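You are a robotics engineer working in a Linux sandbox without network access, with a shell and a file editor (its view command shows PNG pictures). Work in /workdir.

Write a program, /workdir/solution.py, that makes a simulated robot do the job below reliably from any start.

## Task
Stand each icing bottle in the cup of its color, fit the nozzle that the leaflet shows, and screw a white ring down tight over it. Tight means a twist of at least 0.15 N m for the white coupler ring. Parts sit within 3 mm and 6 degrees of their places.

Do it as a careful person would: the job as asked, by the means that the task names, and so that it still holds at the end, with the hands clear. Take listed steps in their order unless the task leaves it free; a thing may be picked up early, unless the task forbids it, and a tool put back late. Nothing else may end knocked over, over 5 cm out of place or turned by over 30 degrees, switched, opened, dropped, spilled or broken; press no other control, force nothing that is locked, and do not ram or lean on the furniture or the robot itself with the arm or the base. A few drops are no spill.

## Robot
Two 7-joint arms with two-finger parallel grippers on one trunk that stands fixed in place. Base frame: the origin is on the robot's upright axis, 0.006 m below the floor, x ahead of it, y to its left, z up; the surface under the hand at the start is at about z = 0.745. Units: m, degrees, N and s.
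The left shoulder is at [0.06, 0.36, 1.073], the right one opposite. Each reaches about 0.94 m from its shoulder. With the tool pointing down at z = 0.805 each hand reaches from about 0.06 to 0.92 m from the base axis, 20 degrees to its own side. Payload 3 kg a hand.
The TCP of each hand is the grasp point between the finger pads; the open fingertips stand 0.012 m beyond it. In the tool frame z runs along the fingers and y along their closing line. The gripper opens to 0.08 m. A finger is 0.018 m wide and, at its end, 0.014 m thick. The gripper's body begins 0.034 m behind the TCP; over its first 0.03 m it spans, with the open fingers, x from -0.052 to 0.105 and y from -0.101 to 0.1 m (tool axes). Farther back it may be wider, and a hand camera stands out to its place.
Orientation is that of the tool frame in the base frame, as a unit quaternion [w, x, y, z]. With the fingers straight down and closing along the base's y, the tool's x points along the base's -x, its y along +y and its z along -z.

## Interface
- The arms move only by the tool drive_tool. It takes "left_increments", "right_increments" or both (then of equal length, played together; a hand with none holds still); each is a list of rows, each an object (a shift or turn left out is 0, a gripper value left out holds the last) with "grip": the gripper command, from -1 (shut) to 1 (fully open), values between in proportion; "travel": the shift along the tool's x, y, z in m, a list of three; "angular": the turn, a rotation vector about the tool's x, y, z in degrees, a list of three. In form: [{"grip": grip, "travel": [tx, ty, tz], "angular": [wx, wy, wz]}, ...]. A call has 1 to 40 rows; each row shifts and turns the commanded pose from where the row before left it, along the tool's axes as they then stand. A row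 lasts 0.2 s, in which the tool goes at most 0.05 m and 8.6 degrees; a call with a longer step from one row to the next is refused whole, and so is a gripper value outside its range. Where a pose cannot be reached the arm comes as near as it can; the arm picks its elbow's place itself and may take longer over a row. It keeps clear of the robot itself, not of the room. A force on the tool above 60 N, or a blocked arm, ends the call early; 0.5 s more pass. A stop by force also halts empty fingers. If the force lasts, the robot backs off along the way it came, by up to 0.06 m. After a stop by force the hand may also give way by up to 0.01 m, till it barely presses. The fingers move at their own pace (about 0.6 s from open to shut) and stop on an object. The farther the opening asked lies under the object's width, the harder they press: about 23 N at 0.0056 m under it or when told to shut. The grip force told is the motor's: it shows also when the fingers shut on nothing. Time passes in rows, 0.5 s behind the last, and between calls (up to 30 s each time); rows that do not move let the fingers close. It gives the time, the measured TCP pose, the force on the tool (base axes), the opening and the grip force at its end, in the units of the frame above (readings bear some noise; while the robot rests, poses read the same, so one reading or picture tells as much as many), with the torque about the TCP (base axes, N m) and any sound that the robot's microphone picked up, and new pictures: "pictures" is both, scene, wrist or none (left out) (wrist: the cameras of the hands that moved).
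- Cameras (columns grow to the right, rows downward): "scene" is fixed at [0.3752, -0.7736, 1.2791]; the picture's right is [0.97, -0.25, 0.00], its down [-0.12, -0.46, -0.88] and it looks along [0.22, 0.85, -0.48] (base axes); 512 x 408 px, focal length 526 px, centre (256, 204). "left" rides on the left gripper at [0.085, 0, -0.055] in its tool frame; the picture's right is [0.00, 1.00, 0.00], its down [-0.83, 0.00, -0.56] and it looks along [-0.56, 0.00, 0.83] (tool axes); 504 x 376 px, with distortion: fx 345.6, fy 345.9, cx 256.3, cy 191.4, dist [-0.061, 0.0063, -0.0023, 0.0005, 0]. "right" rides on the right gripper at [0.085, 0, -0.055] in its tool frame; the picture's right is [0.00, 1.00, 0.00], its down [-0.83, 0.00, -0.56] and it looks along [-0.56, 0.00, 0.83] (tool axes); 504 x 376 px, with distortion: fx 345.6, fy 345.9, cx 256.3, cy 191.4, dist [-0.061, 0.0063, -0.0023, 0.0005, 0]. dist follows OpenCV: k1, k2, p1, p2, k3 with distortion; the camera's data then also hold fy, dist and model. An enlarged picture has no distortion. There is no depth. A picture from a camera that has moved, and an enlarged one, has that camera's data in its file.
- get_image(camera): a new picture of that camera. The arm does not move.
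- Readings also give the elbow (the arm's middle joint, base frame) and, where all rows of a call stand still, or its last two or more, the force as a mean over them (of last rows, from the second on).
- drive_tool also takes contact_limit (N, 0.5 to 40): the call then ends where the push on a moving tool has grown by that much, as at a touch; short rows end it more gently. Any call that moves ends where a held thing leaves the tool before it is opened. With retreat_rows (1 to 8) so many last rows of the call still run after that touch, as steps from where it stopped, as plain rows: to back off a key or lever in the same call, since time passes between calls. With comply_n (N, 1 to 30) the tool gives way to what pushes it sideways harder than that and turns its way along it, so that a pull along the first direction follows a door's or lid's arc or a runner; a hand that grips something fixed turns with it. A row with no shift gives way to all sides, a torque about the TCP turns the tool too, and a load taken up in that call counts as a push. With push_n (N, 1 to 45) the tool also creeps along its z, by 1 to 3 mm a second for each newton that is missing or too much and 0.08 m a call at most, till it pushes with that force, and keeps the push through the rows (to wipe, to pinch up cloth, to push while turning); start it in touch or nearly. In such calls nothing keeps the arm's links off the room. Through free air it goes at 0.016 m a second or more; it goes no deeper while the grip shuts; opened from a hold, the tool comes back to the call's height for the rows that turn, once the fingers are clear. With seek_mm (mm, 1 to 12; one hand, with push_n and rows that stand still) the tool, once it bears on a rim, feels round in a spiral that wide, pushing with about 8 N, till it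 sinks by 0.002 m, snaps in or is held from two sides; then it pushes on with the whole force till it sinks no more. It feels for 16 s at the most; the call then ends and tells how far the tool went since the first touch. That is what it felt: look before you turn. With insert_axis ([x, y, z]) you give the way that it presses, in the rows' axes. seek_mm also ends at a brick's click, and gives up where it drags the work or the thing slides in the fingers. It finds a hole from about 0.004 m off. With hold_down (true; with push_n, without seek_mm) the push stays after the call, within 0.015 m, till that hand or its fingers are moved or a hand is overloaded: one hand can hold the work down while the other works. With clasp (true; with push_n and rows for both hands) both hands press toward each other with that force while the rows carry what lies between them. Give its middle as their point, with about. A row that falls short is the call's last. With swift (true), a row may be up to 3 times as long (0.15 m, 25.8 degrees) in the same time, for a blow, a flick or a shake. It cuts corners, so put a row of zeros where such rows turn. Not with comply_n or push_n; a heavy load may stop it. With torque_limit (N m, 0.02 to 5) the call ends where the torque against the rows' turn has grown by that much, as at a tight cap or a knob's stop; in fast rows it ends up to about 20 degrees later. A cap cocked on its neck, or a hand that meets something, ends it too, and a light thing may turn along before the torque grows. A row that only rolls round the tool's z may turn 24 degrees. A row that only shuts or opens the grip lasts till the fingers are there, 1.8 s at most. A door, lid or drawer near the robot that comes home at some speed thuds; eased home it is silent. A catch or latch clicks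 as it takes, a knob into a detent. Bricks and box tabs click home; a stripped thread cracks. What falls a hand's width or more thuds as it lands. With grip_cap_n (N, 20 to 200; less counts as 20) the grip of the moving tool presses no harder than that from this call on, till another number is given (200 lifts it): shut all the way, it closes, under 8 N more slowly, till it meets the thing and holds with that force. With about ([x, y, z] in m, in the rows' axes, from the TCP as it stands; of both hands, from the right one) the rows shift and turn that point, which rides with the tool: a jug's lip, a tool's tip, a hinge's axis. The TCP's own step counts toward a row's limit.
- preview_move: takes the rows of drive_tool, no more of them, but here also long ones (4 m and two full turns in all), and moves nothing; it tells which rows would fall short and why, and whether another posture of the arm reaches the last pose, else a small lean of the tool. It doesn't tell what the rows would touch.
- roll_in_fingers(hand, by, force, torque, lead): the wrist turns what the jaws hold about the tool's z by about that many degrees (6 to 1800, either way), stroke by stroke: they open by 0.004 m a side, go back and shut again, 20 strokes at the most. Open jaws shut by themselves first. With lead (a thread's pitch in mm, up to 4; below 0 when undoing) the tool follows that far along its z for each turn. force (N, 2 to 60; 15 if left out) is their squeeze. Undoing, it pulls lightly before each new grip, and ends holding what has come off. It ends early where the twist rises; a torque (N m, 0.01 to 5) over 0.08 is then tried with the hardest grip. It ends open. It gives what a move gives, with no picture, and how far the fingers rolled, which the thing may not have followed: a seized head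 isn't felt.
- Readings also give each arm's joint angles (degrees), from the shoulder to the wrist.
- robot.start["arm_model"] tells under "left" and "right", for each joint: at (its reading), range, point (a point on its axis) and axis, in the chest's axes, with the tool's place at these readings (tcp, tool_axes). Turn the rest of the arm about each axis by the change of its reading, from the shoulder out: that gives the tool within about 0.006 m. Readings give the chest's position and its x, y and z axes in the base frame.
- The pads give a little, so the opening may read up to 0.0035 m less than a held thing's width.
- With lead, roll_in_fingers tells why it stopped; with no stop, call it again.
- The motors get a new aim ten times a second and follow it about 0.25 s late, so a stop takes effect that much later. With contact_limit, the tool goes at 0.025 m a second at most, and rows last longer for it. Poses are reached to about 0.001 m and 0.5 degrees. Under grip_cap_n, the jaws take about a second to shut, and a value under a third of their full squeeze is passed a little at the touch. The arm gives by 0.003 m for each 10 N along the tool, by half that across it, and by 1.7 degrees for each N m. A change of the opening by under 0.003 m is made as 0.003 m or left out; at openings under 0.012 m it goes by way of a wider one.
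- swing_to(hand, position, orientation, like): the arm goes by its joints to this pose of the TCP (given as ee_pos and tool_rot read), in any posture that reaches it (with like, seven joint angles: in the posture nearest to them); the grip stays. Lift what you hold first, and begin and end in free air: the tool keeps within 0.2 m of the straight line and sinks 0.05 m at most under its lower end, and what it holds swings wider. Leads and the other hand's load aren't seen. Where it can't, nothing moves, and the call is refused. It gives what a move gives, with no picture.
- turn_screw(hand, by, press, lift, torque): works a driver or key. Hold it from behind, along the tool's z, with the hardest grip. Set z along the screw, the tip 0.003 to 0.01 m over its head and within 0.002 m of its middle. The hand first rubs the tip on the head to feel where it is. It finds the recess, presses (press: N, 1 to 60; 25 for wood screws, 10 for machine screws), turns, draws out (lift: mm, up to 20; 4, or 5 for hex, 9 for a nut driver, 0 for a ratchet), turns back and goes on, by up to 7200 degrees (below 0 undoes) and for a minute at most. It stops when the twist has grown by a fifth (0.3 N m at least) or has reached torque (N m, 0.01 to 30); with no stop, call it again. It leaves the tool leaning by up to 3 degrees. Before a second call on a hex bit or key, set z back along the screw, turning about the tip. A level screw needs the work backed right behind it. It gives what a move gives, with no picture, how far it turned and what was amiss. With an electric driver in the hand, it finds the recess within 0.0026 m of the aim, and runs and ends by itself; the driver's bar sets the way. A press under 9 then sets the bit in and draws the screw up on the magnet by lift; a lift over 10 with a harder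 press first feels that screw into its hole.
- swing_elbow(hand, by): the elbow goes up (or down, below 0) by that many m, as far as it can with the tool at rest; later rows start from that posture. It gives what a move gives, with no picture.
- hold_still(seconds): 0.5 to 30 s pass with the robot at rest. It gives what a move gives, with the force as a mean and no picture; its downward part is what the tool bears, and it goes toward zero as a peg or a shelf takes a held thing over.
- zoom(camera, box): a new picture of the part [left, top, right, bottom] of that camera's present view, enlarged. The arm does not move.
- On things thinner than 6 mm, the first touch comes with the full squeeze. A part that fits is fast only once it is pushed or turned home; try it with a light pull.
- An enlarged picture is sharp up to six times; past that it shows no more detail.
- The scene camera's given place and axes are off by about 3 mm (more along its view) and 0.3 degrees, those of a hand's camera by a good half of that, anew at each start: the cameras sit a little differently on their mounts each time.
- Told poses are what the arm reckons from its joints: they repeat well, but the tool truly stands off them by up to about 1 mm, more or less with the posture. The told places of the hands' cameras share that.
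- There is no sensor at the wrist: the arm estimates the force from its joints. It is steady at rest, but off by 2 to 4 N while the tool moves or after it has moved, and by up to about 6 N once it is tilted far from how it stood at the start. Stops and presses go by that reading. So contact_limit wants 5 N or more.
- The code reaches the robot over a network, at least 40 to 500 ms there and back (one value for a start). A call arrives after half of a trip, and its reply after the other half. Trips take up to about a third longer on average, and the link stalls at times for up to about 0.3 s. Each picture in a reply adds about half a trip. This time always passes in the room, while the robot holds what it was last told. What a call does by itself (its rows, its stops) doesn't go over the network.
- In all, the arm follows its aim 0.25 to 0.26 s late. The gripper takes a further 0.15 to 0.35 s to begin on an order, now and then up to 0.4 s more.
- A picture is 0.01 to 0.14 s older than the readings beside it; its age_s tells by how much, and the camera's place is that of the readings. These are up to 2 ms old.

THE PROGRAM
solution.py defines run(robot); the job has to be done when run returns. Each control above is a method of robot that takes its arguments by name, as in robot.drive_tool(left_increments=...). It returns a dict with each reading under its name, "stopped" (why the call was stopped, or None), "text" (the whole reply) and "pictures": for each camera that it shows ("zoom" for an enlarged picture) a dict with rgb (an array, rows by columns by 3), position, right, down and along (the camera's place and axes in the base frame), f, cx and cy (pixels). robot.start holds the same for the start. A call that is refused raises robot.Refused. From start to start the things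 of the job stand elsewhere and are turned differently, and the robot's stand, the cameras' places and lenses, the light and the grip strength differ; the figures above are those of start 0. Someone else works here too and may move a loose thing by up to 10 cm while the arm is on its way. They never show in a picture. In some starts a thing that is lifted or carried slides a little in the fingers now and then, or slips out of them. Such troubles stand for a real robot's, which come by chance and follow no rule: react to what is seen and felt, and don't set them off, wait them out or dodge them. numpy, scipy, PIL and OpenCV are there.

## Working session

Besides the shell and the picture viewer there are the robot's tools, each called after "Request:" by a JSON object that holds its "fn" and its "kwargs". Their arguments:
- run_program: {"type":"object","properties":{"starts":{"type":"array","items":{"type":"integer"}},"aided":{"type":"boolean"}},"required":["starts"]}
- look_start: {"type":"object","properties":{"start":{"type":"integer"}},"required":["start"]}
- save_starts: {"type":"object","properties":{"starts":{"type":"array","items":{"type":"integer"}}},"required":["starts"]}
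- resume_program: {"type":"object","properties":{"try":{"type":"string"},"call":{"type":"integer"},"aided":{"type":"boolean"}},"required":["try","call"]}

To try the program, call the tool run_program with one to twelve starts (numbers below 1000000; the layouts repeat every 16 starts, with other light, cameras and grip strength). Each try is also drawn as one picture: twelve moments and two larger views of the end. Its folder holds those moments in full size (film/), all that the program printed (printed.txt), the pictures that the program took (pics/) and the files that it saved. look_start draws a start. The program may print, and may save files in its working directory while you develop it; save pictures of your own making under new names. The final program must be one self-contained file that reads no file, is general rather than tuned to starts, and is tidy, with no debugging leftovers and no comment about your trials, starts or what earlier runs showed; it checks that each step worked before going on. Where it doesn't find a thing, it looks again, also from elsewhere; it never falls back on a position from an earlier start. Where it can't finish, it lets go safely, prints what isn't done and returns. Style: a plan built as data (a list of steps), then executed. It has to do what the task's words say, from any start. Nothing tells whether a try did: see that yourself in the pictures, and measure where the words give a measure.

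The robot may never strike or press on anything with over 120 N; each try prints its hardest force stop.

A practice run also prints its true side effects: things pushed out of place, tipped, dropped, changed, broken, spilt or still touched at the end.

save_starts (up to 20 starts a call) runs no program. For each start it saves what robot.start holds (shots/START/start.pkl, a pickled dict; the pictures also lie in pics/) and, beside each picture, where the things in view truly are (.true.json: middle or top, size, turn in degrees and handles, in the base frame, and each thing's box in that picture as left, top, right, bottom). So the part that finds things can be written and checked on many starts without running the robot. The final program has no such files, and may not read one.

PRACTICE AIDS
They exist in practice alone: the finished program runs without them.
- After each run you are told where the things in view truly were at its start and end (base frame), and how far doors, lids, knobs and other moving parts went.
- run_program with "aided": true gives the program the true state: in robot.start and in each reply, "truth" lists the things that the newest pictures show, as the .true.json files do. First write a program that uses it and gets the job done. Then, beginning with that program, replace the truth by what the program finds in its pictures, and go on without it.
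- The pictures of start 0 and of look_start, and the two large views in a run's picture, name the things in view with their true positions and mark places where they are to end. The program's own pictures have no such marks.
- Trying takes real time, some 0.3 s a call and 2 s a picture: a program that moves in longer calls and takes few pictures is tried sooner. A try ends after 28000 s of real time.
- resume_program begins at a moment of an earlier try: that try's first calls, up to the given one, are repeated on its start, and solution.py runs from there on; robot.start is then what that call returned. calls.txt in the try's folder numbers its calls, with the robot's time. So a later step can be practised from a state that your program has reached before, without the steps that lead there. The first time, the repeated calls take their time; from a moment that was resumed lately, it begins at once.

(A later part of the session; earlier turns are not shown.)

```bash
cd /workdir; sed -n 331,700p src/50_job.py
```

```text
            raise Setback(stopped)


def over(ring):
    """Where the tool stands just before its fingertips touch a ring's top."""
    return ring.station(RING.height) + (FINGERTIP + 5 * MM) * Z


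def run_down(arm, ring):
    """Spin a ring down its thread, stroke by stroke, till it sinks no more."""
    before = np.inf
    for _ in range(7):
        with Press(arm, over(ring)) as press:
            for _ in range(3):
                top, _ = press.turn(14, STROKE / 3, 15)
        ring.pose = ring.pose.shifted((top - ring.station(RING.height)[2]) * Z)
        arm.roll(-STROKE, 24)
        if before - top < 0.55 * THREAD * ring.scale * STROKE / 360:
            return
        before = top


def wrench(arm, ring):
    """Turn a ring till the bottle spins along in its cup, and again under the hardest push if that took
    too little twist.  Tells the twist, as the mean of several readings against those of the free hand."""
    arm.settle(arm.upright(over(ring), -STROKE / 2))
    idle = []
    for _ in range(READINGS):
        arm.roll(10, 5.1)
        idle.append(arm.torque[2])
    for newtons in (33, 55):
        with Press(arm, over(ring)) as press:
            press.turn(newtons, 30, 5.1)
            twist = np.mean([press.turn(newtons, 10, 5.1)[1] for _ in range(READINGS)]) - np.mean(idle)
        if twist > 2 * TIGHT:
            break
    return twist


# ------------------------------------------------------------------------- the job

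KINDS = ('cup', 'bottle', 'nozzle', 'ring')  # a finished stack, from the bottom up
# Nominal heights over the cup's floor at which the parts are put on, and how far off its axis they may look.
SEATS = {'bottle': 0, 'nozzle': 77 * MM, 'ring': 75 * MM}
PLAY = {'bottle': 4.5 * MM, 'nozzle': 3.5 * MM, 'ring': 2.5 * MM}
RING_RUN = 8 * MM  # how far a ring screws down from there


class Job(Handler):
    """The steps of the job, and the tests of whether they are done."""

    def __init__(self, robot):
        super().__init__(robot)
        self.nozzle_for = {}
        self.fitted = {icing: [] for icing in ICINGS}
        self.tight = set()
        self.stock_taken = False
        self.walled_in = []

    def read_leaflet(self):
        leaflet = self.scene.leaflet
        facing = angle_about(-Y, leaflet.frame.rot[:, 0], Z)
        for distance, askew in ((0.26, 0), (0.34, 20), (0.3, -20), (0.38, 0), (0.22, 10)):
            with suppress(Unseen):
                view, = self.views_of(leaflet.last_picture, distance, 1, [facing + askew])
                self.nozzle_for = leaflet.read(view)
                return
        raise Setback('the leaflet could not be read')

    def take_stock(self):
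        """Make sure of all the parts, and note those that the bottles in their cups would wall in."""
        scene = self.scene
        self.inspect(np.mean([cup.middle for cup in scene.cups.values()], 0))
        self.verify(list(scene.parts))
        with suppress(DeadEnd):
            self.search(lambda: [colour for kind in SHAPES for colour in scene.missing(kind)])
        finished = copy(scene)
        finished.parts = [Thing(shape, scene.scale, Pose(cup.station(SEATS[shape.name]), np.eye(3)))
                          for cup in scene.cups.values() for shape in (BOTTLE, NOZZLES['gold'], RING)]
        self.walled_in = [part for part in scene.parts if part.kind != 'bottle'
                          and not Transfer(finished, self.arms, part).picking_up(within=DETOUR + 2.5)]
        self.stock_taken = True

    def stack(self, icing):
        """The cup of this colour and the parts that are known to sit on it, from the bottom up."""
        parts = itertools.takewhile(lambda part: part in self.scene.parts, self.fitted[icing])
        return [self.scene.cups[icing], *parts]

    def is_fitted(self, kind, icing):
        return self.scene and len(self.stack(icing)) > KINDS.index(kind)

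    def is_tight(self, icing):
        return icing in self.tight

    def loose(self):
        return [part for part in self.scene.parts if not any(part in self.stack(icing) for icing in ICINGS)]

    def in_the_way(self):
        """Nozzles and rings that the bottles yet to come would stand on or wall in."""
        cups = [self.scene.cups[icing] for icing in ICINGS if not self.is_fitted('bottle', icing)]
        return [part for cup in cups for part in self.loose() if part.kind != 'bottle'
                and (norm(part.middle - cup.middle) < 0.06 or part in self.walled_in)]

    def clear_caddy(self):
        """Move one such part to the free table."""
        for part in self.in_the_way():
            if not self.examine(part) or self.carry(part):
                return
        raise DeadEnd('there is no room to take what is in the way')

    def carry(self, part, seat=None, support=None):
        """Move a part toward its seat, or first a neighbour that blocks it; tells whether either moved."""
        hold = Transfer(self.scene, self.arms, part, seat).picking_up()
        if hold:
            self.pick_up(part, hold)
            self.set_down(seat, support)
            return True
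        for other in sorted(self.loose(), key=lambda other: norm(other.middle - part.middle))[1:4]:
            without = copy(self.scene)
            without.parts = [kept for kept in self.scene.parts if kept is not other]
            if other in self.scene.parts and Transfer(without, self.arms, part).picking_up():
                hold = self.examine(other) and Transfer(self.scene, self.arms, other).picking_up()
                if hold:
                    self.pick_up(other, hold)
                    self.set_down()
                    return True
        return False

    def fit(self, kind, icing):
        """Bring a part onto its seat, or one stage nearer to it."""
        colour = {'bottle': icing, 'nozzle': self.nozzle_for.get(icing), 'ring': 'white'}[kind]
        below = self.stack(icing)
        support = below[kind != 'bottle']

        def candidates():
            return sorted((part for part in self.loose() if part.colour == colour),
                          key=lambda part: norm((part.middle - support.middle)[:2]))

        def on_seat():
            for part in candidates():
                off = part.pose.pos - support.station(SEATS[kind])
                if norm(off[:2]) < PLAY[kind] and -7 * MM < off[2] < 4 * MM and part.tilt < 6:
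                    return part
            return None

        for other in self.loose():
            if other.colour != colour and norm((other.middle - support.middle)[:2]) < 0.035:
                if self.examine(other) and not self.carry(other):
                    raise DeadEnd(f'the {other} is in the way')
                return
        self.search(lambda: [] if candidates() else [colour])
        part = candidates()[0]
        if self.examine(part) and self.stack(icing) == below and not on_seat():
            seat = replace(part, pose=Pose(support.station(SEATS[kind]), np.eye(3)))
            if not self.carry(part, seat, support):
                raise DeadEnd(f'there is no room to take the {part}')
        part = on_seat()
        if part and self.stack(icing) == below:
            part.seated, part.pose = True, part.placed(part.middle, np.eye(3)).pose
            self.fitted[icing] = below[1:] + [part]

    def tighten(self, icing):
        """Screw the ring down with the fingertips on its top, which makes the stack one piece."""
        _, bottle, _, ring = stack = self.stack(icing)
        arm = min(self.arms,
                  key=lambda arm: arm.strain(arm.upright(over(ring))) + self.remoteness(arm, ring.middle))
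        for part in stack:
            part.fast = True
        if arm is not self.arm:
            self.inspect(ring.middle, arm)
        self.use(arm)
        hover = arm.upright(over(ring) + HOVER * Z, -STROKE / 2)
        self.travel(hover)
        arm.grip(32.5 * MM * ring.scale)
        arm.settle(hover, 1.2 * MM)
        arm.feel(hover.shifted(-HOVER * Z), 5 * MM)
        try:
            run_down(arm, ring)
            twist = wrench(arm, ring)
        finally:
            arm.grip(0.05)
            arm.back_off()
        self.inspect(ring.middle, arm)
        print(f'the ring on the {icing} bottle took {twist:.2f} N m')
        if ring.pose.pos[2] > bottle.station(SEATS['ring'] - RING_RUN)[2] + 2.5 * MM:
            raise Setback('the ring did not go down its thread')
        if twist < 1.2 * TIGHT:
            raise Setback('the ring may not be tight yet')
        self.tight.add(icing)


Step = namedtuple('Step', 'name action done needs tries')


def make_plan(job):
    """The steps in their order; each names the steps that have to be done before it."""
    look, read = 'look over the table', 'read the leaflet'
    names = {'bottle': 'stand the {} bottle in its cup', 'nozzle': 'fit the nozzle on the {} bottle',
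             'ring': 'put a ring on the {} bottle', 'screw': 'screw the ring on the {} bottle tight'}

    def fitting(kind, icing, *needs):
        return Step(names[kind].format(icing), partial(job.fit, kind, icing),
                    partial(job.is_fitted, kind, icing), [need.format(icing) for need in needs], 8)

    plan = [Step(look, job.survey, lambda: job.scene, [], 2),
            Step(read, job.read_leaflet, lambda: job.nozzle_for, [look], 1),
            Step('find all the parts', job.take_stock, lambda: job.stock_taken, [look], 2),
            Step('clear the caddy', job.clear_caddy, lambda: job.scene and not job.in_the_way(), [look], 10)]
    plan += [fitting('bottle', icing, look) for icing in ICINGS]
    plan += [fitting('nozzle', icing, names['bottle'], read) for icing in ICINGS]
    for icing in ICINGS:
        plan += [fitting('ring', icing, names['nozzle']),
                 Step(names['screw'].format(icing), partial(job.tighten, icing),
                      partial(job.is_tight, icing), [names['ring'].format(icing)], 2)]
    return plan


def run(robot):
    """Work at the first step that is open and can be taken, till there is none;
    then go through the plan again for the steps that were given up."""
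    job = Job(robot)
    plan = make_plan(job)

    def attempt(name, action):
        """Tells the setback, if there was one; pictures that make no sense count as one."""
        try:
            action()
        except (Setback, robot.Refused, ValueError, IndexError, cv2.error) as setback:
            print(f'{name}: {setback}')
            return setback
        return None

    def undone():
        return [step.name for step in plan if not step.done()]

    def next_step(tries):
        return next((step for step in plan if step.name in undone() and tries[step.name] < step.tries
                     and not set(step.needs) & set(undone())), None)

    for _ in range(3):
        tries = Counter()
        while step := next_step(tries):
            setback = attempt(step.name, step.action)
            tries[step.name] += step.tries if isinstance(setback, DeadEnd) else 1
            if setback:
                attempt('empty the hand', job.recover)
    for arm in job.arms:
        attempt('clear the hands', partial(job.park, arm))
    print('Not done: ' + '; '.join(undone()) if undone() else 'All done.')
```

```bash
cd /workdir; cat src/15_gripper.py src/20_vision.py
```

```text
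# ------------------------------------------------------------------------- gripper

FINGERTIP = 12 * MM  # how far the fingertips stand beyond the tool's centre point
PALM = 34 * MM       # and how far behind it the gripper's body begins
AMPLE = 20 * MM      # a gap that is wide enough to pass at speed

# Rounded boxes in the tool frame, in mm: low corner, high corner, rounding.
# A finger's y counts from the face of its pad.
FINGER = np.array([(-9, 0, -8, 9, 14.5, 12, 0), (-10, 4, -15, 10, 20, -8, 0),
                   (-10.5, 4, -34, 10.5, 26.5, -15, 0)])
BODY = np.array([(-22, -102, -60, 22, 102, -34, 0), (-32, -102, -105, 32, 102, -60, 0),
                 (-52, -35, -83, -28, 35, -45, 0), (94, -4, -67, 94, 4, -67, 19),
                 (30, -8, -100, 90, 8, -70, 0), (0, 0, -170, 0, 0, -135, 52),
                 (0, 0, -250, 0, 0, -200, 65)])
FINGER_EDGES = np.array([((8.0, 13.0, 10.2), (8.0, 0.5, 10.1)), ((8.5, 9.25, 8.2), (8.5, 9.2, -5.05)),
                         ((8.5, 14.15, 7.9), (8.5, 14.25, -5.05)), ((8.5, 7.7, -5.75), (-8.3, 8.25, -5.25)),
                         ((8.9, 15.55, -6.0), (9.5, 18.1, -10.85))])


class Gripper:
    """The room that a gripper takes up at some opening, or as each finger closes from there by some way."""

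    def __init__(self, opening, closing=0):
        self.opening = opening
        boxes = np.concatenate([FINGER, FINGER, BODY]) * MM
        self.is_finger = np.arange(len(boxes)) < 2 * len(FINGER)
        boxes[self.is_finger, 1] -= closing
        self.centres = (boxes[:, :3] + boxes[:, 3:6]) / 2
        self.halves = (boxes[:, 3:6] - boxes[:, :3]) / 2
        self.rounding = boxes[:, 6]
        self.centres[self.is_finger, 1] += opening / 2
        self.centres[:len(FINGER), 1] *= -1

    def gaps(self, tool, points):
        """Distance from each box to the nearest of the points, up to AMPLE."""
        points = np.float32(tool.rot.T) @ points.T - np.float32(tool.pos @ tool.rot)[:, None]
        x, y, z = points
        points = points[:, (abs(x) < 0.14) & (abs(y) < 0.13) & (z < FINGERTIP + AMPLE)]
        gaps = []
        for centre, half, rounding in zip(self.centres, self.halves, self.rounding):
            beside = points[:, abs(points[2] - centre[2]) < half[2] + rounding + AMPLE]
            beyond = np.maximum(abs(beside - centre[:, None]) - half[:, None], 0)
            gaps.append(min(np.sqrt((beyond ** 2).sum(0).min(initial=1)) - rounding, AMPLE))
        return np.array(gaps)

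    def lows(self, tool):
        """Height of the lowest point of each box."""
        return tool.world(self.centres)[:, 2] - self.halves @ abs(tool.rot[2]) - self.rounding

    def finger_corners(self, tool):
        corners = self.centres[:, None] + self.halves[:, None] * lattice(*[(-1, 1)] * 3)
        return tool.world(corners[self.is_finger])

    def finger_edges(self):
        edges = FINGER_EDGES + self.opening / 2 / MM * Y
        return Wire(np.concatenate([edges, edges * [1, -1, 1]]))


# -------------------------------------------------------------------------- vision

def sample(image, pixels):
    """Interpolated values of an image at pixels given as column + 1j * row."""
    flat = np.reshape(pixels, (len(pixels), -1))
    values = cv2.remap(image, np.float32(flat.real), np.float32(flat.imag), cv2.INTER_LINEAR)
    return values.reshape(np.shape(pixels) + image.shape[2:])


def as_complex(pairs):
    return pairs[..., 0] + 1j * pairs[..., 1]


def as_pairs(numbers):
    return np.float32(np.stack([numbers.real, numbers.imag], -1))


class View:
    """A picture, redrawn stereographically so that small shapes are nowhere skewed.

    Pixels are complex numbers.  An edge's direction is kept squared, which makes the two
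    ways of crossing it the same.
    """

    def __init__(self, picture, shift=0.0, screens=(), leaflet=None):
        self.eye = np.array(picture['position']) + shift
        self.axes = np.array([picture[key] for key in ('right', 'down', 'along')]).T
        rows, columns = picture['rgb'].shape[:2]
        lens = np.array([[picture['f'], 0, picture['cx'] - 0.5],
                         [0, picture.get('fy', picture['f']), picture['cy'] - 0.5],
                         [0, 0, 1]])
        k1, k2, p1, p2, k3 = distortion = np.array(picture.get('dist', np.zeros(5)), float)
        spots = lattice(np.linspace(0, columns - 1, 9), np.linspace(0, rows - 1, 9))
        flat = as_complex(cv2.undistortPoints(spots[:, None], lens, distortion))
        extent = as_pairs(2 * flat.ravel() / (1 + np.sqrt(1 + abs(flat.ravel()) ** 2)))
        self.focal = columns / np.ptp(extent[:, 0])
        self.centre = -self.focal * complex(*extent.min(0))
        row, column = np.mgrid[:int(self.focal * np.ptp(extent[:, 1])), :columns]
        bent = (column + 1j * row - self.centre) / self.focal
        flat = bent / (1 - abs(bent) ** 2 / 4)
        r2 = abs(flat) ** 2
        flat = (flat * (1 + r2 * (k1 + r2 * (k2 + r2 * k3)))
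                + complex(p2, p1) * 2 * r2 + complex(p2, -p1) * flat ** 2)
        u, v = flat.real * lens[0, 0] + lens[0, 2], flat.imag * lens[1, 1] + lens[1, 2]
        self.rgb = sample(np.float32(picture['rgb']), u + 1j * v)
        valid = np.uint8((u > 0) & (u < columns - 1) & (v > 0) & (v < rows - 1))
        for corners in screens:
            cv2.fillConvexPoly(valid, cv2.convexHull(np.int32(as_pairs(self.project(corners)))), 0)
        self.valid = cv2.erode(valid, np.ones((7, 7)), borderValue=0)
        self.leaflet = leaflet  # once known, it screens what lies behind it
        self.find_edges()

    def find_edges(self):
        level = cv2.GaussianBlur(self.rgb, (0, 0), 0.7)
        slope = (cv2.Scharr(level, -1, 1, 0) + 1j * cv2.Scharr(level, -1, 0, 1)) / 32
        slope /= cv2.GaussianBlur(level, (0, 0), 6) + 25
        shade = slope.mean(-1, keepdims=True)
        squared = (shade ** 2 + 2 * (slope - shade) ** 2).mean(-1) * self.valid
        size = np.float32(np.sqrt(abs(squared)))
        self.faint = max(0.012, 3 * np.percentile(size[self.valid > 0], 40))
        self.gradient = as_pairs(squared)
        way = squared / (size ** 2 + 1e-12)
        row, column = np.indices(size.shape)
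        here, across = column + 1j * row, np.sqrt(way)
        crest = (size >= sample(size, here + across)) & (size > sample(size, here - across))
        self.edges = as_pairs(way * crest * self.sureness(size))

    def sureness(self, contrast):
        return np.clip(contrast / self.faint - 0.6, 0, 1)

    def project(self, points):
        seen = (points - self.eye) @ self.axes
        return self.centre + 2 * self.focal * as_complex(seen) / (norm(seen) + seen[..., 2])

    def index(self, pixels):
        rows, columns = self.valid.shape
        return (np.int32(np.clip(pixels.imag + 0.5, 0, rows - 1)) * columns
                + np.int32(np.clip(pixels.real + 0.5, 0, columns - 1)))

    def sees(self, points):
        seen = self.valid.take(self.index(self.project(points))) > 0
        return seen & ~self.leaflet.hides(points, self.eye) if self.leaflet else seen

    def grain(self, points):
        """Metres per pixel at these points."""
        seen = points - self.eye
        return (norm(seen) + seen @ self.axes[:, 2]) / (2 * self.focal)

    def cover(self, things):
        """Mask of the pixels that the things fill."""
        mask = np.zeros_like(self.valid)
        for thing in things:
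            dots = np.zeros_like(mask)
            dots.put(self.index(self.project(thing.skin)), 1)
            size = 2 * int(1.5 * MM / self.grain(thing.middle) + 1) + 1
            mask |= cv2.dilate(dots, np.ones((size, size)))
        return mask

    def nearest_edges(self, pixels, normals, span):
        """For each pixel, the offset along its normal to a like edge, and that edge's merit."""
        offsets = np.arange(-np.ceil(2 * span) - 1, np.ceil(2 * span) + 1.1, 0.5)
        squared = as_complex(sample(self.gradient, pixels[:, None] + normals[:, None] * offsets))
        along = np.maximum((squared * np.conj(normals[:, None] ** 2)).real, 0)
        contrast = np.sqrt(along)
        low, mid, high = contrast[:, :-4], contrast[:, 2:-2], contrast[:, 4:]
        peak = (mid >= contrast[:, 1:-3]) & (mid > contrast[:, 3:-1])
        place = offsets[2:-2] + np.clip((high - low) / (4 * mid - 2 * low - 2 * high + 1e-9), -0.5, 0.5)
        merit = peak * self.sureness(mid) * (along / (abs(squared) + 1e-12))[:, 2:-2] ** 2
        merit *= np.exp(-0.5 * (place / span) ** 2)
        best = np.arange(len(pixels)), (merit * mid ** 0.3).argmax(1)
        return place[best], merit[best]


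def visible_outline(thing, view, others):
    step = max(2.5 * view.grain(thing.middle), 1.2 * MM)
    points, tangents = thing.outline(view.eye, step)
    seen = view.sees(points)
    for other in others:
        seen[seen] = ~other.hides(points[seen], view.eye)
    return points[seen], tangents[seen]


# Colours, as log(red / green) + 1j * log(blue / green).
PALETTE = {'pink': 0.37 + 0.15j, 'yellow': 0.04 - 0.85j, 'green': -0.58 - 0.45j, 'white': -0.08 - 0.06j,
           'gold': -0.12 - 0.74j, 'silver': -0.22 - 0.05j, 'blue': -0.57 + 0.34j}


def chroma(rgb):
    red, green, blue = np.moveaxis(np.log(rgb + 10), -1, 0)
    return red - green + 1j * (blue - green)


def nearest_colour(tint, names):
    return min(names, key=lambda name: abs(PALETTE[name] - tint))


def tint_of(thing, views, others=()):
    """The chroma of a thing's coat."""
    coat, colours = thing.pose.world(thing.shape.coat * thing.scale), [np.zeros((1, 3))]
    for view in views:
        seen = view.sees(coat)
        for screen in [thing, *others]:
            seen[seen] = ~screen.hides(coat[seen], view.eye)
        colours.append(view.rgb.reshape(-1, 3)[np.unique(view.index(view.project(coat[seen])))])
    return chroma(np.median(np.concatenate(colours), 0))


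# How far a fit may go: shifts (mm), turns (degrees) and size (percent).
ANY_POSE = (20, 20, 20, 30, 30, 30, 0)
UPRIGHT = (20, 20, 20, 0, 0, 0, 0)
LEVEL = (20, 20, 0, 0, 0, 0, 0)
ANY_SIZE = (20, 20, 20, 0, 0, 0, 5)


def refine(thing, views, freedom=ANY_POSE, others=(), spans=(2.5, 1.6, 1.0, 0.7), axes=np.eye(3)):
    """Pull a thing's outline onto the edges of the views, seeking them spans mm away."""
    thing = replace(thing, match=0.0)
    allowed = np.array(freedom) * np.repeat([MM, np.radians(1), 0.01], [3, 3, 1])
    others = [o for o in others if norm(o.middle - thing.middle) < 0.15]
    moved = np.zeros(7)
    for span in spans:
        outlines = [(view, *visible_outline(thing, view, others)) for view in views]
        outlines = [(view, thing.nominal(points), tangents @ thing.pose.rot)
                    for view, points, tangents in outlines if len(points) > 8]
        if not outlines:
            return replace(thing, match=0.0)
        for _ in range(2):
            rows, offsets, merits = [], [], []
            for view, points, tangents in outlines:
                points, tiny = thing.pose.world(points * thing.scale), 1e-5
                pixels = view.project(points)
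                normals = 1j * (view.project(points + tiny * tangents @ thing.pose.rot.T) - pixels)
                normals /= abs(normals) + 1e-12
                rates = view.project(points[:, None] + tiny * np.eye(3)) - pixels[:, None]
                rates = (rates * np.conj(normals[:, None])).real / tiny
                lever = points - thing.middle
                rows.append(np.c_[rates @ axes, np.cross(lever, rates) @ axes, np.sum(lever * rates, 1)])
                offset, merit = view.nearest_edges(
                    pixels, normals, max(span * MM / view.grain(thing.middle), 0.8))
                offsets.append(offset)
                merits.append(merit)
            rows, offsets, merits = map(np.concatenate, (rows, offsets, merits))
            rows = rows * allowed
            weighted = rows.T * merits * 0.2
            step = np.linalg.solve(weighted @ rows + np.eye(7), weighted @ offsets - moved)
            moved += step
            step *= allowed
            middle = thing.middle + axes @ step[:3]
            rot = Rotation.from_rotvec(axes @ step[3:6]).as_matrix() @ thing.pose.rot
            thing.scale *= 1 + step[6]
            thing.pose = Pose(middle - rot[:, 2] * thing.scale * thing.shape.height / 2, rot)
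            thing.match = merits.sum() / (len(merits) + 8)
    return thing


class Search:
    """Scores many poses of a shape at once against the edges that known things leave over."""
    POINTS = 48
    templates = {}

    def __init__(self, views, known, near):
        self.views, self.fields, self.free = views, [], []
        for view in views:
            blur = max(1.5 * MM / view.grain(near), 1.3)
            free = view.valid & ~view.cover(known)
            field = cv2.GaussianBlur(view.edges * free[..., None], (0, 0), blur)
            field = as_complex(field) * blur * np.sqrt(2 * np.pi)
            self.fields.append(np.complex64(field / np.maximum(abs(field), 1)))
            self.free.append(free)

    @classmethod
    def template(cls, shape):
        """Flat outlines of a shape (points, squared normals), seen 0 to 180 degrees off its axis."""
        if shape not in cls.templates:
            outlines = []
            for off_axis in np.arange(2.5, 180, 5):
                frame = Pose(shape.height / 2 * Z, turn(Y, off_axis))
                points, tangents = shape.outline(frame.world(0.3 * Z), 0.7 * MM)
                ends = frame.local(np.stack([points, points + 1e-4 * tangents]))
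                flat, ahead = as_complex(ends) * 0.3 / (0.3 - ends[..., 2])
                length = np.cumsum(abs(ahead - flat))
                picks = np.searchsorted(length, (np.arange(cls.POINTS) + 0.5) / cls.POINTS * length[-1])
                way = (ahead - flat)[picks]
                outlines.append((flat[picks], -(way / abs(way)) ** 2))
            cls.templates[shape] = np.complex64(outlines)
        return cls.templates[shape]

    def busy(self, middles, reach):
        """Which places have edges around them in most views that show them."""
        votes = np.zeros(len(middles))
        for view, field, free in zip(self.views, self.fields, self.free):
            at = view.index(view.project(middles))
            size = int(2 * reach / np.median(view.grain(middles))) | 1
            amount = cv2.blur(abs(field), (size, size)).take(at)
            votes += view.sees(middles) * free.take(at) * np.where(amount > 0.07, 1, -2)
        return votes > 0

    def scores(self, shape, scale, middles, axes):
        total, counted = np.zeros(len(middles)), np.zeros(len(middles))
        for view, field, free in zip(self.views, self.fields, self.free):
            seen = view.sees(middles)
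            sight, pixels = unit(view.eye - middles[seen]), view.project(middles[seen])
            facing = np.sum(sight * axes[seen], -1)
            across = unit(facing[:, None] * sight - axes[seen] + 1e-9)
            zoom = (view.project(middles[seen] + MM * across) - pixels) / MM
            outline = self.template(shape)[np.int32(np.degrees(np.arccos(0.9999 * facing)) / 5)]
            around = np.complex64(zoom * scale)[:, None] * outline[:, 0]
            at = view.index(np.complex64(pixels)[:, None] + around)
            agreement = (field.take(at) * np.conj(outline[:, 1])).mean(1)
            total[seen] += (agreement * np.conj(zoom / (abs(zoom) + 1e-9)) ** 2).real
            counted[seen] += free.take(at).mean(1)
        return total / (counted + 0.5)

    def best(self, shape, scale, spots, levels, axes, count):
        """The best distinct poses with the middle over one of the spots, the lowest point
        on one of the levels and one of the axes."""
        rise = np.mean(levels) + shape.droop(axes).mean()
        spots = spots[self.busy(np.c_[spots, np.full(len(spots), rise)], shape.reach)]
        spot, level, way = lattice(*(np.arange(len(a)) for a in (spots, levels, axes))).T
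        middles = np.c_[spots[spot], np.array(levels)[level] + scale * shape.droop(axes)[way]]
        axes = axes[way]
        scores = np.concatenate([[]] + [self.scores(shape, scale, middles[i:i + 5000], axes[i:i + 5000])
                                        for i in range(0, len(middles), 5000)])
        found, left = [], np.argsort(-scores)[:30000]
        while len(left) and len(found) < count and scores[left[0]] > 0.12:
            middle, axis = middles[left[0]], axes[left[0]]
            pose = Pose(middle - axis * scale * shape.height / 2, swing(Z, axis))
            found.append(Thing(shape, scale, pose, match=scores[left[0]]))
            left = left[(norm(middles[left] - middle) > 0.5 * shape.reach) | (axes[left] @ axis < 0.8)]
        return found


def directions(*tilts):
    """Directions at these angles from straight up, some 15 degrees apart all round."""
    return np.concatenate([Solid.circle(np.sin(tilt), np.cos(tilt), np.radians(15))[0]
                           for tilt in np.radians(tilts)])


STANDING = directions(0)
RESTING = {'bottle': directions(0, 90), 'nozzle': directions(0, 15, 102), 'ring': directions(0, 15, 90, 180)}
ANY_AXIS = directions(*range(0, 181, 15))
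```

```bash
cd /workdir; cat src/40_arm.py src/45_planner.py; cat dev/tail.py; cat dev/build.sh
```

```text
# ---------------------------------------------------------------------------- arms

Posture = namedtuple('Posture', 'wrist elbow stretch bend twist')
BRISK, GENTLE = 48 * MM, 3 * MM  # the length of a row
HOVER = 55 * MM                  # how far back along its axis the tool begins and ends a grasp


class Arm:
    """One arm with its gripper and its camera."""
    UPPER_ARM, FOREARM, WRIST, HAND = 0.3266, 0.3928, 0.088, 0.207
    FOREARM_CRANK = 12
    RESTING_JOINTS = [0, -48, 0, 149, 0, 80, 0]  # the elbow straight behind the shoulder

    def __init__(self, robot, side):
        self.robot, self.side = robot, side
        self.sign = 1 if side == 'left' else -1
        self.note(robot.start)
        self.shoulder = np.add(robot.start['chest position'], robot.start['arm_model'][side]['point'][0])
        self.rest = Pose(self.shoulder + [0.3, -0.02 * self.sign, 0.08], DOWN)
        self.calibrate(View(self.picture()))

    def calibrate(self, view):
        """Find how the camera sits on its mount, from where it shows the fingers."""
        self.camera = self.tool.inverse() @ Pose(view.eye, view.axes)
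        edges = Gripper(self.opening).finger_edges()
        seeds = [Thing(edges, 1, self.tool.shifted(by * MM)) for by in lattice([-2, 2], [-2, 2], [-4, 0, 4])]
        fits = [refine(seed, [view], UPRIGHT, spans=(1.5, 0.8, 0.3)) for seed in seeds]
        fingers = max(fits, key=lambda fit: fit.match)
        self.mount = -self.tool.local(fingers.pose.pos) * (fingers.match > 0.55)

    # Readings

    def note(self, reply):
        w, x, y, z = reply[self.side + '_tool_rot']
        self.tool = Pose(np.array(reply[self.side + '_ee_pos']), Rotation.from_quat([x, y, z, w]).as_matrix())
        self.force = np.array(reply[self.side + '_contact_force'])
        self.torque = np.array(reply[self.side + '_ft_torque'])
        self.opening = reply[self.side + '_gripper_width']
        self.elbow = np.array(reply[self.side + '_elbow'])
        return reply['stopped']

    def picture(self):
        return self.robot.get_image(camera=self.side)['pictures'][self.side]

    def look(self, leaflet=None):
        shift = self.tool.rot @ self.mount
        view = View(self.picture(), shift, Gripper(self.opening).finger_corners(self.tool), leaflet)
        self.tool = Pose(view.eye - shift, view.axes) @ self.camera.inverse()
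        return view

    # Reach

    def posture(self, tool):
        """How the arm stands with its elbow in the plane of the shoulder and the tool's axis."""
        flange = tool.pos - self.HAND * tool.axis - self.shoulder
        outward = unit(flange - flange @ tool.axis * tool.axis)
        wrist = flange - self.WRIST * outward
        a, b, c = self.UPPER_ARM, self.FOREARM, norm(wrist)
        at_shoulder, at_wrist = np.degrees(np.arccos(np.clip(
            [(a * a + c * c - b * b) / (2 * a * c), (b * b + c * c - a * a) / (2 * b * c)], -1, 1)))
        elbow = turn(np.cross(tool.axis, outward), at_shoulder) @ wrist * a / c
        return Posture(self.shoulder + wrist, self.shoulder + elbow, c,
                       angle(wrist, tool.axis) - at_wrist - self.FOREARM_CRANK,
                       wrap(angle_about(outward, -tool.rot[:, 0], tool.axis) - 45 * self.sign))

    def strain(self, tool):
        """Near 0 for an easy pose, more toward the arm's limits and infinite beyond them."""
        _, elbow, stretch, bend, twist = self.posture(tool)
        from_other_hand = norm(tool.pos[:2] - self.rest.pos[:2] * [1, -1])
        slack = np.array([(0.695 - stretch) / 0.04, (stretch - 0.21) / 0.06, (bend + 15) / 30,
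                          (150 - abs(twist)) / 40, (from_other_hand - 0.22) / 0.1,
                          (elbow[0] - self.shoulder[0] + 0.05) / 0.1])
        return np.inf if slack.min() < 0 else np.sum(np.maximum(1 - slack, 0) ** 2)

    def winding(self, tool):
        """A small cost for how far the wrist has to turn from where it is now."""
        return abs(self.posture(tool).twist - self.posture(self.tool).twist) / 400

    def upright(self, point, twist=0):
        """The tool straight down at a point, its wrist so far from the middle of its range."""
        return Pose(point, DOWN @ turn(Z, twist - self.posture(Pose(point, DOWN)).twist))

    def way(self, start, goal, step=BRISK):
        """Poses from start to goal that roll the wrist the way its range allows."""
        tip = Rotation.from_matrix(swing(start.axis, goal.axis))
        twist = self.posture(goal).twist - self.posture(start).twist
        roll = twist + wrap(angle_about(tip.apply(start.rot[:, 0]), goal.rot[:, 0], goal.axis) - twist)
        shift, lean = goal.pos - start.pos, tip.as_rotvec(degrees=True)
        count = int(max(norm(shift) / step, np.hypot(norm(lean), roll) / 8.4)) + 1
        return [Pose(start.pos + share * shift, turn(lean, share) @ start.rot @ turn(Z, share * roll))
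                for share in np.linspace(0, 1, count + 1)]

    # Motion

    def drive(self, rows, **options):
        """Play the rows; tells why they were stopped, if they were."""
        for first in range(0, len(rows), 40):
            increments = {self.side + '_increments': rows[first:first + 40]}
            stopped = self.note(self.robot.drive_tool(**increments, **options))
            if stopped:
                return stopped
        return None

    def glide(self, goal, step=BRISK, **options):
        poses = self.way(self.tool, goal, step)
        return self.drive([{'travel': a.local(b.pos).tolist(),
                            'angular': Rotation.from_matrix(a.rot.T @ b.rot).as_rotvec(degrees=True).tolist()}
                           for a, b in zip(poses, poses[1:])], **options)

    def move(self, goal, step=BRISK):
        """Go to a pose through free air."""
        stopped = self.glide(goal, step)
        if stopped:
            raise Setback(stopped)

    def settle(self, goal, within=0.7 * MM):
        """Let the arm come to rest, and take out what its last move left over."""
        for _ in range(3):
            self.wait(0.7)
            if self.tool.is_near(goal, within, 1.2):
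                return
            self.move(goal)
        if not self.tool.is_near(goal, within + 3 * MM, 4):
            raise Setback(f'the {self.side} arm fell short of a pose')

    def feel(self, goal, step=GENTLE, force=7):
        """Go toward a pose; tells whether something was touched on the way."""
        return bool(self.glide(goal, step, contact_limit=force))

    def back_off(self):
        self.move(self.tool.shifted(-HOVER * self.tool.axis), 20 * MM)

    def wriggle(self):
        """Feel round under a light push till what is held sinks onto its seat."""
        self.drive([{'travel': [0, 0, 0]}] * 3, push_n=8, seek_mm=4)

    def shift(self, by, rows):
        """Shift the pose that the motors aim at, wherever the tool is held up."""
        return self.drive([{'travel': (by @ self.tool.rot / rows).tolist()}] * rows)

    def roll(self, degrees, step):
        rows = int(abs(degrees) / step) + 1
        return self.drive([{'angular': [0, 0, degrees / rows]}] * rows)

    def grip(self, opening):
        """Open or shut the fingers.  A stop halts them, so the order is then given again."""
        for _ in range(3):
            if not self.drive([{'grip': float(np.clip(opening / 0.04 - 1, -1, 1))}], grip_cap_n=20):
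                return

    def wait(self, seconds):
        self.note(self.robot.hold_still(seconds=seconds))

    def fold(self):
        """Draw back to the resting pose by the joints, so that the elbow cannot swing out."""
        self.note(self.robot.swing_to(hand=self.side, position=self.rest.pos.tolist(),
                                      orientation=[0, 0, 1, 0], like=self.RESTING_JOINTS))

    def raise_elbow(self):
        """Bring the elbow back up if it has wandered."""
        sag = self.posture(self.tool).elbow[2] - self.elbow[2]
        if sag > 0.012:
            with suppress(self.robot.Refused):
                self.note(self.robot.swing_elbow(hand=self.side, by=float(sag)))


# ------------------------------------------------------------------------ planning

PAD = 7 * MM     # where the pads bear on a part, beyond the tool's centre point
HEADINGS = range(0, 360, 15)
LEAN = 60        # the most that the tool leans
DETOUR = 3       # the cost of going by way of the table
PITCHES = {way * pitch for way in (1, -1)
           for pitch in (0, 12, 24, 35, 42, 48, 54, 60, 70, 85, 100, 120, 126, 132, 140, 150, 179)}
RIGHTING = {'bottle': 18, 'nozzle': 27, 'ring': 35}  # let go at this tilt, a part falls on its foot
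RISES = {'bottle': (0, 4), 'nozzle': (0, 5, 12, 18), 'ring': (0, -3, 4, -7)}  # mm above the usual grasp

# A way to hold a part where it is or is to be: the tool's pose, and the opening to come and go with.
Hold = namedtuple('Hold', 'cost arm part tool opening')


def grasp_of(part, pitch, rise):
    """The tool's pose in a part's frame, pitched about the line on which the fingers close."""
    usual = {'bottle': part.shape.height * part.scale + 3 * MM - PALM - PAD, 'ring': 11 * MM, 'nozzle': 0}
    corner = (FINGERTIP - PAD) * np.cos(np.radians(pitch)) + 9 * MM * abs(np.sin(np.radians(pitch)))
    rot = turn(Y, pitch) @ DOWN
    return Pose((max(usual[part.kind], corner + 2.7 * MM) + rise) * Z - PAD * rot[:, 2], rot)


def width_at(part, tool):
    """How thick a part is between the fingertips."""
    lowest = part.nominal(tool.world(FINGERTIP * Z + 9 * MM * np.array([X, -X])))[:, 2].min()
    return 2 * part.scale * part.shape.radius_at(max(lowest, 3 * MM))


class Room:
    """Finds routes and viewpoints that keep clear of all that the scene holds now."""

    def __init__(self, scene, without=()):
        self.scene, self.things = scene, scene.things(without)
        self.points = np.float32(np.concatenate([scene.fixed.data] + [thing.skin for thing in self.things]))
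        self.tree = cKDTree(self.points)

    def distances(self, points):
        to_things, _ = self.tree.query(points, distance_upper_bound=0.1)
        return np.minimum(to_things, points[:, 2] - self.scene.table)

    def crowding(self, arm, gripper, tool):
        """Near 0 with room all round the hand, more near things and infinite where it would touch."""
        least = np.where(gripper.is_finger, 1 * MM, 2.5 * MM)
        over_table = gripper.lows(tool) - self.scene.table - least
        if over_table.min() < 0 or self.distances(np.array(arm.posture(tool)[:2])).min() < 0.08:
            return np.inf
        slack = np.append(gripper.gaps(tool, self.points) - least, over_table[~gripper.is_finger].min())
        return np.inf if slack.min() < 0 else np.sum(np.maximum(1 - slack / (10 * MM), 0) ** 2)

    def screened(self, point, eye):
        """The share of the sight lines to around a point that other things block."""
        points = point + lattice(*[(-8 * MM, 8 * MM)] * 3)
        screens = [thing for thing in self.things if 0.02 < norm((thing.middle - point)[:2]) < 0.2]
        return np.any([screen.hides(points, eye) for screen in screens + [self.scene.leaflet]], 0).mean()

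    def route(self, arm, goal, load=None):
        """Up, across and down, no higher than needed.  load is a held part's skin in the tool's frame."""
        gripper, table = Gripper(arm.opening), self.scene.table

        def clear(tool):
            return (gripper.gaps(tool, self.points).min() >= AMPLE
                    and gripper.lows(tool).min() > table + AMPLE
                    and (load is None or self.distances(tool.world(load)).min() > AMPLE))

        lowest = table + 0.12 if load is None else max(table + 0.04, arm.tool.pos[2])
        for height in lowest + np.arange(0, 0.3, 0.015):
            start, end = (pose.shifted(max(height - pose.pos[2], 0) * Z) for pose in (arm.tool, goal))
            if clear(end) and all(map(clear, arm.way(start, end, AMPLE))):
                break
        return [corner for corner, other in ((start, arm.tool), (end, goal))
                if norm(corner.pos - other.pos) > 3 * MM] + [goal]

    def viewpoints(self, arm, point, distance, count, headings):
        """Tool poses from which the camera sees a point well, each from another side."""
        gripper, options = Gripper(0.08), []
        for heading, slope, farther in itertools.product(headings, (56, 44, 68, 34), (0, 0.04, 0.1)):
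            rot = turn(Z, heading) @ turn(Y, slope - 56) @ DOWN
            tool = Pose(point - rot @ arm.camera.world((distance + farther) * Z), rot)
            cost = arm.strain(tool) + abs(slope - 56) / 40 + 8 * farther
            if cost < np.inf and gripper.lows(tool).min() > self.scene.table + 0.1:
                options.append((cost + arm.winding(tool), heading, tool))
        chosen = {}
        for blocked, apart in itertools.product((0.1, 0.5, 1.1), (280 / count, 100, 50)):
            for _, heading, tool in sorted(options, key=lambda option: option[0]):
                if (len(chosen) < count and all(abs(wrap(heading - other)) > apart for other in chosen)
                        and self.crowding(arm, gripper, tool) == 0
                        and self.screened(point, tool.world(arm.camera.pos)) < blocked):
                    chosen[heading] = tool
        return list(chosen.values())


class Transfer(Room):
    """Chooses how to take a part and put it on its seat, or else on the table on the way to a target."""

    def __init__(self, scene, arms, part, seat=None, target=None):
        super().__init__(scene, [part])
        self.arms, self.part, self.seat = arms, part, seat
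        self.target = (seat or part).middle if target is None else target
        self.spots = {}

    def best_hold(self, arm, parts, grasp):
        """The best among several poses of one part to hold it in, or None."""
        best = None
        for part in parts:
            tool = part.pose @ grasp
            way = [tool.shifted(-share * HOVER * tool.axis) for share in (0, 0.2, 0.5, 1)]
            cost = max(arm.strain(way[0]), arm.strain(way[-1])) + arm.winding(tool)
            cost += sum(tool.is_near(failed, 8 * MM, 25) for failed in self.scene.botched)
            if cost >= (best.cost if best else np.inf):
                continue
            for margin in (13 * MM, 8 * MM, 4.5 * MM):
                gripper = Gripper(min(width_at(part, tool) + 2 * margin, 0.08), closing=margin)
                total = cost + self.crowding(arm, gripper, tool) + (13 - margin / MM) ** 2 / 80
                if total < (best.cost if best else np.inf):
                    total += 2 * self.screened(part.middle, way[-1].world(arm.camera.pos))
                if total < (best.cost if best else np.inf) \
                        and all(self.crowding(arm, gripper, pose) < np.inf for pose in way[1:]):
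                    best = Hold(total, arm, part, tool, gripper.opening)
        return best

    def free_spots(self, arm):
        """Bare places in front of the caddy, from which one hand can go on to the target."""
        scene = self.scene
        spots = np.insert(scene.spots[::23], 2, scene.table + 0.02, 1)
        tall = self.points[:, 2] > scene.table + (0.01 if self.part.kind == 'bottle' else 0.05)
        spots = spots[(spots[:, 0] > scene.spots[:, 0].min() + 0.12)
                      & (spots[:, 0] < min(cup.middle[0] for cup in scene.cups.values()) - 0.02)
                      & (cKDTree([cup.middle for cup in scene.cups.values()]).query(spots)[0] > 0.11)
                      & (cKDTree(self.points[::3, :2]).query(spots[:, :2])[0] > 0.05)
                      & (cKDTree(self.points[tall][::3, :2]).query(spots[:, :2])[0] > 0.075)]
        nearest = min(self.arms, key=lambda hand: norm(hand.shoulder - self.target))
        onward = arm if arm.strain(arm.upright(self.target)) < 0.7 else nearest
        costs = [sum(hand.strain(hand.upright(spot)) for hand in {arm, onward})
                 + 2 * norm(spot - self.part.middle) + norm(spot - self.target) for spot in spots]
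        chosen = []
        for index in np.argsort(costs):
            if costs[index] < np.inf and all(norm(spots[index] - spot) > 0.06 for spot in chosen):
                chosen.append(spots[index])
        return chosen[:8]

    def setting_down(self, arm, grasp):
        """How to set the part down from this grasp, or None.  On the table it is to stand, or to
        lean so little that it falls on its foot, or at least to lie with its top toward the robot."""
        part, pitch = self.part, angle_about(-Z, grasp.axis, Y)
        headings = [turn(Z, heading) for heading in HEADINGS]
        if self.seat and abs(pitch) < 10:
            hold = self.best_hold(arm, [part.placed(self.seat.middle, rot) for rot in headings], grasp)
            if hold:
                return hold
        if arm not in self.spots:
            self.spots[arm] = self.free_spots(arm)
        for tilt, spot in itertools.product((0, 10, RIGHTING[part.kind], 90, 180), self.spots[arm]):
            if tilt < part.tilt + 30 and abs(abs(pitch) - tilt) <= LEAN:
                tipped = turn(Y, -np.copysign(tilt, pitch))
                middle = np.append(spot[:2], self.scene.table + part.scale * part.shape.droop(tipped[:, 2]))
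                poses = [part.placed(middle, rot @ tipped) for rot in headings]
                hold = self.best_hold(arm, [p for p in poses if tilt != 90 or p.pose.axis[0] < -0.6], grasp)
                if hold:
                    return hold._replace(cost=hold.cost + DETOUR + (tilt / 25) ** 2)
        return None

    def picking_up(self, within=np.inf):
        """How to take the part so that it can be set down well, within this cost; or None."""
        part, (x, y, _) = self.part, self.part.pose.axis
        frame = turn(Z, np.degrees(np.arctan2(y, x))) @ turn(Y, part.tilt)
        poses = [part.placed(part.middle, frame @ turn(Z, heading)) for heading in HEADINGS]
        options = sorted((abs(pitch) / 30 + abs(rise) / 6, pitch, rise) for pitch in PITCHES
                         for rise in RISES[part.kind] if abs(abs(pitch) - part.tilt) <= LEAN)
        best = None
        for (cost, pitch, rise), arm in itertools.product(options, self.arms):
            budget = (best.cost if best else within) - cost
            least = DETOUR if pitch or not self.seat else 0
            grasp = grasp_of(part, pitch, rise * MM)
            start = least < budget and self.best_hold(arm, poses, grasp)
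            end = start and start.cost + least < budget and self.setting_down(arm, grasp)
            if end and start.cost + end.cost < budget:
                best = start._replace(cost=cost + start.cost + end.cost)
        return best




# ---- development logging
import time as _time, pickle as _pickle, traceback as _tb
np.set_printoptions(precision=4, suppress=True, linewidth=200)
_LOG = open('log.txt', 'w'); _S = {'clock': 0, 'n': 0, 'pics': 0, 'truth': []}
def _log(*a): print('%4d %6.1f %5.0f' % (_S['n'], _S['clock'], _time.process_time()), *a, file=_LOG, flush=True)
def _mm(v): return (np.array(v) * 1e3).round(1)
class _Robot:
    def __init__(s, r):
        s._r = r; s.Refused = r.Refused; s.start = dict(r.start)
        if 'arm_model' not in s.start:
            s.start = dict(r.hold_still(seconds=0.5)); s.start['arm_model'] = {'left': {'point': [[0.06, 0.36, 0]]}, 'right': {'point': [[0.06, -0.36, 0]]}}
    def __getattr__(s, name):
        def f(**k):
            if _S['pics'] > 260: raise RuntimeError('too many pictures')
            r = getattr(s._r, name)(**k); _S['n'] += 1; _S['clock'] = r.get('clock', _S['clock'])
            if name == 'get_image':
                _S['pics'] += 1; _S['truth'] = r.get('truth', []); _S['pic'] = r['pictures'][k['camera']]; _log('    pic', _S['pics'])
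            elif 'left_ee_pos' in r:
                h = k.get('hand') or ('left' if 'left_increments' in k else 'right' if 'right_increments' in k else _S.get('h', 'left')); _S['h'] = h
                extra = ' | '.join(x for x in r['text'].split('\n') if x and not x.startswith(('left_', 'right_', 'chest', 'clock', 'left joints allow', 'right joints allow')))
                _log('    ' + name[:5], h[0], len(k.get(h + '_increments', [])), 'cl' * ('contact_limit' in k), r[h + '_ee_pos'], 'F', r[h + '_contact_force'], 'Tz', r[h + '_ft_torque'][2], 'w', r[h + '_gripper_width'], 'g', r[h + '_grip_force'], 'j', [int(j) for j in r[h + '_joint angles']], 'ey %.2f' % r[h + '_elbow'][1], ('!! ' + extra[:160]) if extra else '')
            return r
        return f
def _desc(t):
    s = '%s %s t%.0f m%.2f' % (t, _mm(t.middle), t.tilt, t.match)
    c = [x for x in _S['truth'] if x['name'].split()[0] == t.colour and x['name'].split()[-1] == t.kind]
    if c:
        x = min(c, key=lambda x: norm(t.middle - x['centre'])); s += ' err%s/%s' % (_mm(t.middle - x['centre']), x.get('tilt'))
    return s
def _wrap(cls, name, before=None, after=None):
    g = getattr(cls, name)
    def f(s, *a, **k):
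        b = before(s, *a, **k) if before else None
        r = g(s, *a, **k)
        if after: after(s, r, b, *a, **k)
        return r
    setattr(cls, name, f)
for _n in ('survey', 'read_leaflet', 'take_stock', 'clear_caddy', 'fit', 'tighten', 'recover'):
    _wrap(Job, _n, lambda s, *a, n=_n: _log('==', n, *a))
_wrap(Job, 'search', lambda s, w: w() and _log('== search', w()))
_wrap(Job, 'take_stock', None, lambda s, *a: _log('  walled', [str(p) for p in s.walled_in]))
_wrap(Arm, 'wriggle', lambda s: s.tool, lambda s, r, b: _log('  WRIGGLE', _mm(s.tool.pos - b.pos)))
_wr = wrench
def wrench(*a):
    r = _wr(*a); _log('  TWIST %.2f' % r); return r
_print = print
def print(*a, **k):
    if 'file' in k: _print(*a, **k)
    else:
        _log('  SAY', *a)
        if a[0].startswith(('All', 'Not')): _print(a[0][:200])
def _look(s, v, b, *a): v.src = (_S['pic'], s.tool.rot @ s.mount, Gripper(s.opening).finger_corners(s.tool)); v.num = _S['pics']
_wrap(Arm, 'look', None, _look)
def _dump(tag, views, **k): _pickle.dump(dict(views=[v.src for v in views], **k), open('%s%03d.pkl' % (tag, views[-1].num), 'wb'))
def _pk(t): return (t.kind, t.colour, t.scale, tuple(t.pose), t.match)
def _sc(s): return dict(table=s.table, scale=s.scale, parts=[_pk(t) for t in s.parts], cups=[_pk(t) for t in s.cups.values()])
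def _upd0(s, views): _S['u'] = views[-1].num; _dump('upd', views, **_sc(s)); return {t: t.pose for t in s.things()}
def _upd1(s, r, old, views):
    for t in old:
        if t not in s.things(): _log('  LOST', _S['u'], _desc(t))
    for t in s.things():
        if t not in old: _log('  NEW', _S['u'], _desc(t))
        elif t.pose is not old[t]: _log('  seen', _S['u'], _desc(t), 'd', _mm(t.pose.pos - old[t].pos))
_wrap(Scene, 'update', _upd0, _upd1)
_wrap(Scene, '__init__', lambda s, v: _dump('sur', v), lambda s, r, b, v: _pickle.dump(dict(fixed=s.fixed.data, spots=s.spots, leaflet=(tuple(s.leaflet.frame), s.leaflet.width, s.leaflet.height)), open('scene.pkl', 'wb')))
_wrap(Job, 'survey', None, lambda s, *a: [_log('  table %.4f scale %.3f' % (s.scene.table, s.scene.scale), [_mm(x.mount) for x in s.arms])] + [_log('  has', _desc(t)) for t in s.scene.things()])
_wrap(Leaflet, 'read', lambda s, v: _dump('leaf', [v]), lambda s, r, *a: _log('  leaflet', r))
def _hold(h): return h and '%s cost %.2f pitch %.0f lean %.0f twist %.0f open %.0f at %s tilt %.0f' % (h.arm.side, h.cost, angle(-h.tool.axis, h.part.pose.axis), angle(-h.tool.axis, Z), h.arm.posture(h.tool).twist, h.opening * 1e3, _mm(h.tool.pos), h.part.tilt)
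def _pu0(s, **k): _S['pu'] = 1
def _pu1(s, r, b, **k): _S['pu'] = 0; k or _log('  PICK', s.part, _hold(r))
_wrap(Transfer, 'picking_up', _pu0, _pu1)
_wrap(Transfer, 'setting_down', None, lambda s, r, *a: _S.get('pu') or _log('  PUT', _hold(r)))
def _true(s):
    t = s.carried(); c = [x for x in _S['truth'] if x['name'].split()[0] == t.colour and x['name'].split()[-1] == t.kind]
    if not c: return ''
    x = min(c, key=lambda x: norm(t.middle - x['centre'])); return 'true off %s tilt %s' % (_mm((x['centre'] - t.middle) @ s.arm.tool.rot), x.get('tilt'))
def _cg0(s, h, v): _dump('hand', [v], held=_pk(s.held), tool=tuple(s.arm.tool), truth=_S['truth'], **_sc(s.scene))
_wrap(Job, 'sight_of', _cg0, lambda s, r, b, h, v: _log('  inhand0' if h is s.held else '  inhand1', r, 'm%.2f' % r.match, 'd', _mm(r.middle - h.middle)[1:], 'size %.3f' % (r.scale / h.scale), _true(s)))
_wrap(Job, 'has_slid', None, lambda s, r, *a: r and _log('  SLID'))
_wrap(Job, 'lower', lambda s, *a: s.arm.tool, lambda s, r, b, tool, e: _log('  lower', _mm(r), 'aim', _mm(tool.pos - b.pos)[:2], 'end', _mm(s.arm.tool.pos - tool.pos)))
_wrap(Press, 'turn', None, lambda s, r, *a: _log('  turn z', _mm(r[0]), 'T', r[1], 'F', s.arm.force - s.idle, 'off', _mm(s.arm.tool.pos - s.spot)[:2]))
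_wrap(Setback, '__init__', lambda s, *a: _log('  SETBACK', *a))
_run = run
def run(robot):
    try:
        _run(_Robot(robot))
    except Exception:
        _log(_tb.format_exc()); _print('CRASH', _tb.format_exc()[-300:])
    finally:
        _log('== end')
_wrap(Job, 'follow_leads', lambda s: s.scene.leads and _log('  LEADS', [_desc(t) for t in s.scene.leads[:3]]))
#!/bin/bash
cd /workdir
if [ "$1" = final ]; then cat src/*.py > solution.py; else cat src/*.py dev/tail.py $@ > solution.py; fi
python -c "import solution" && python -m pyflakes solution.py 2>/dev/null
```

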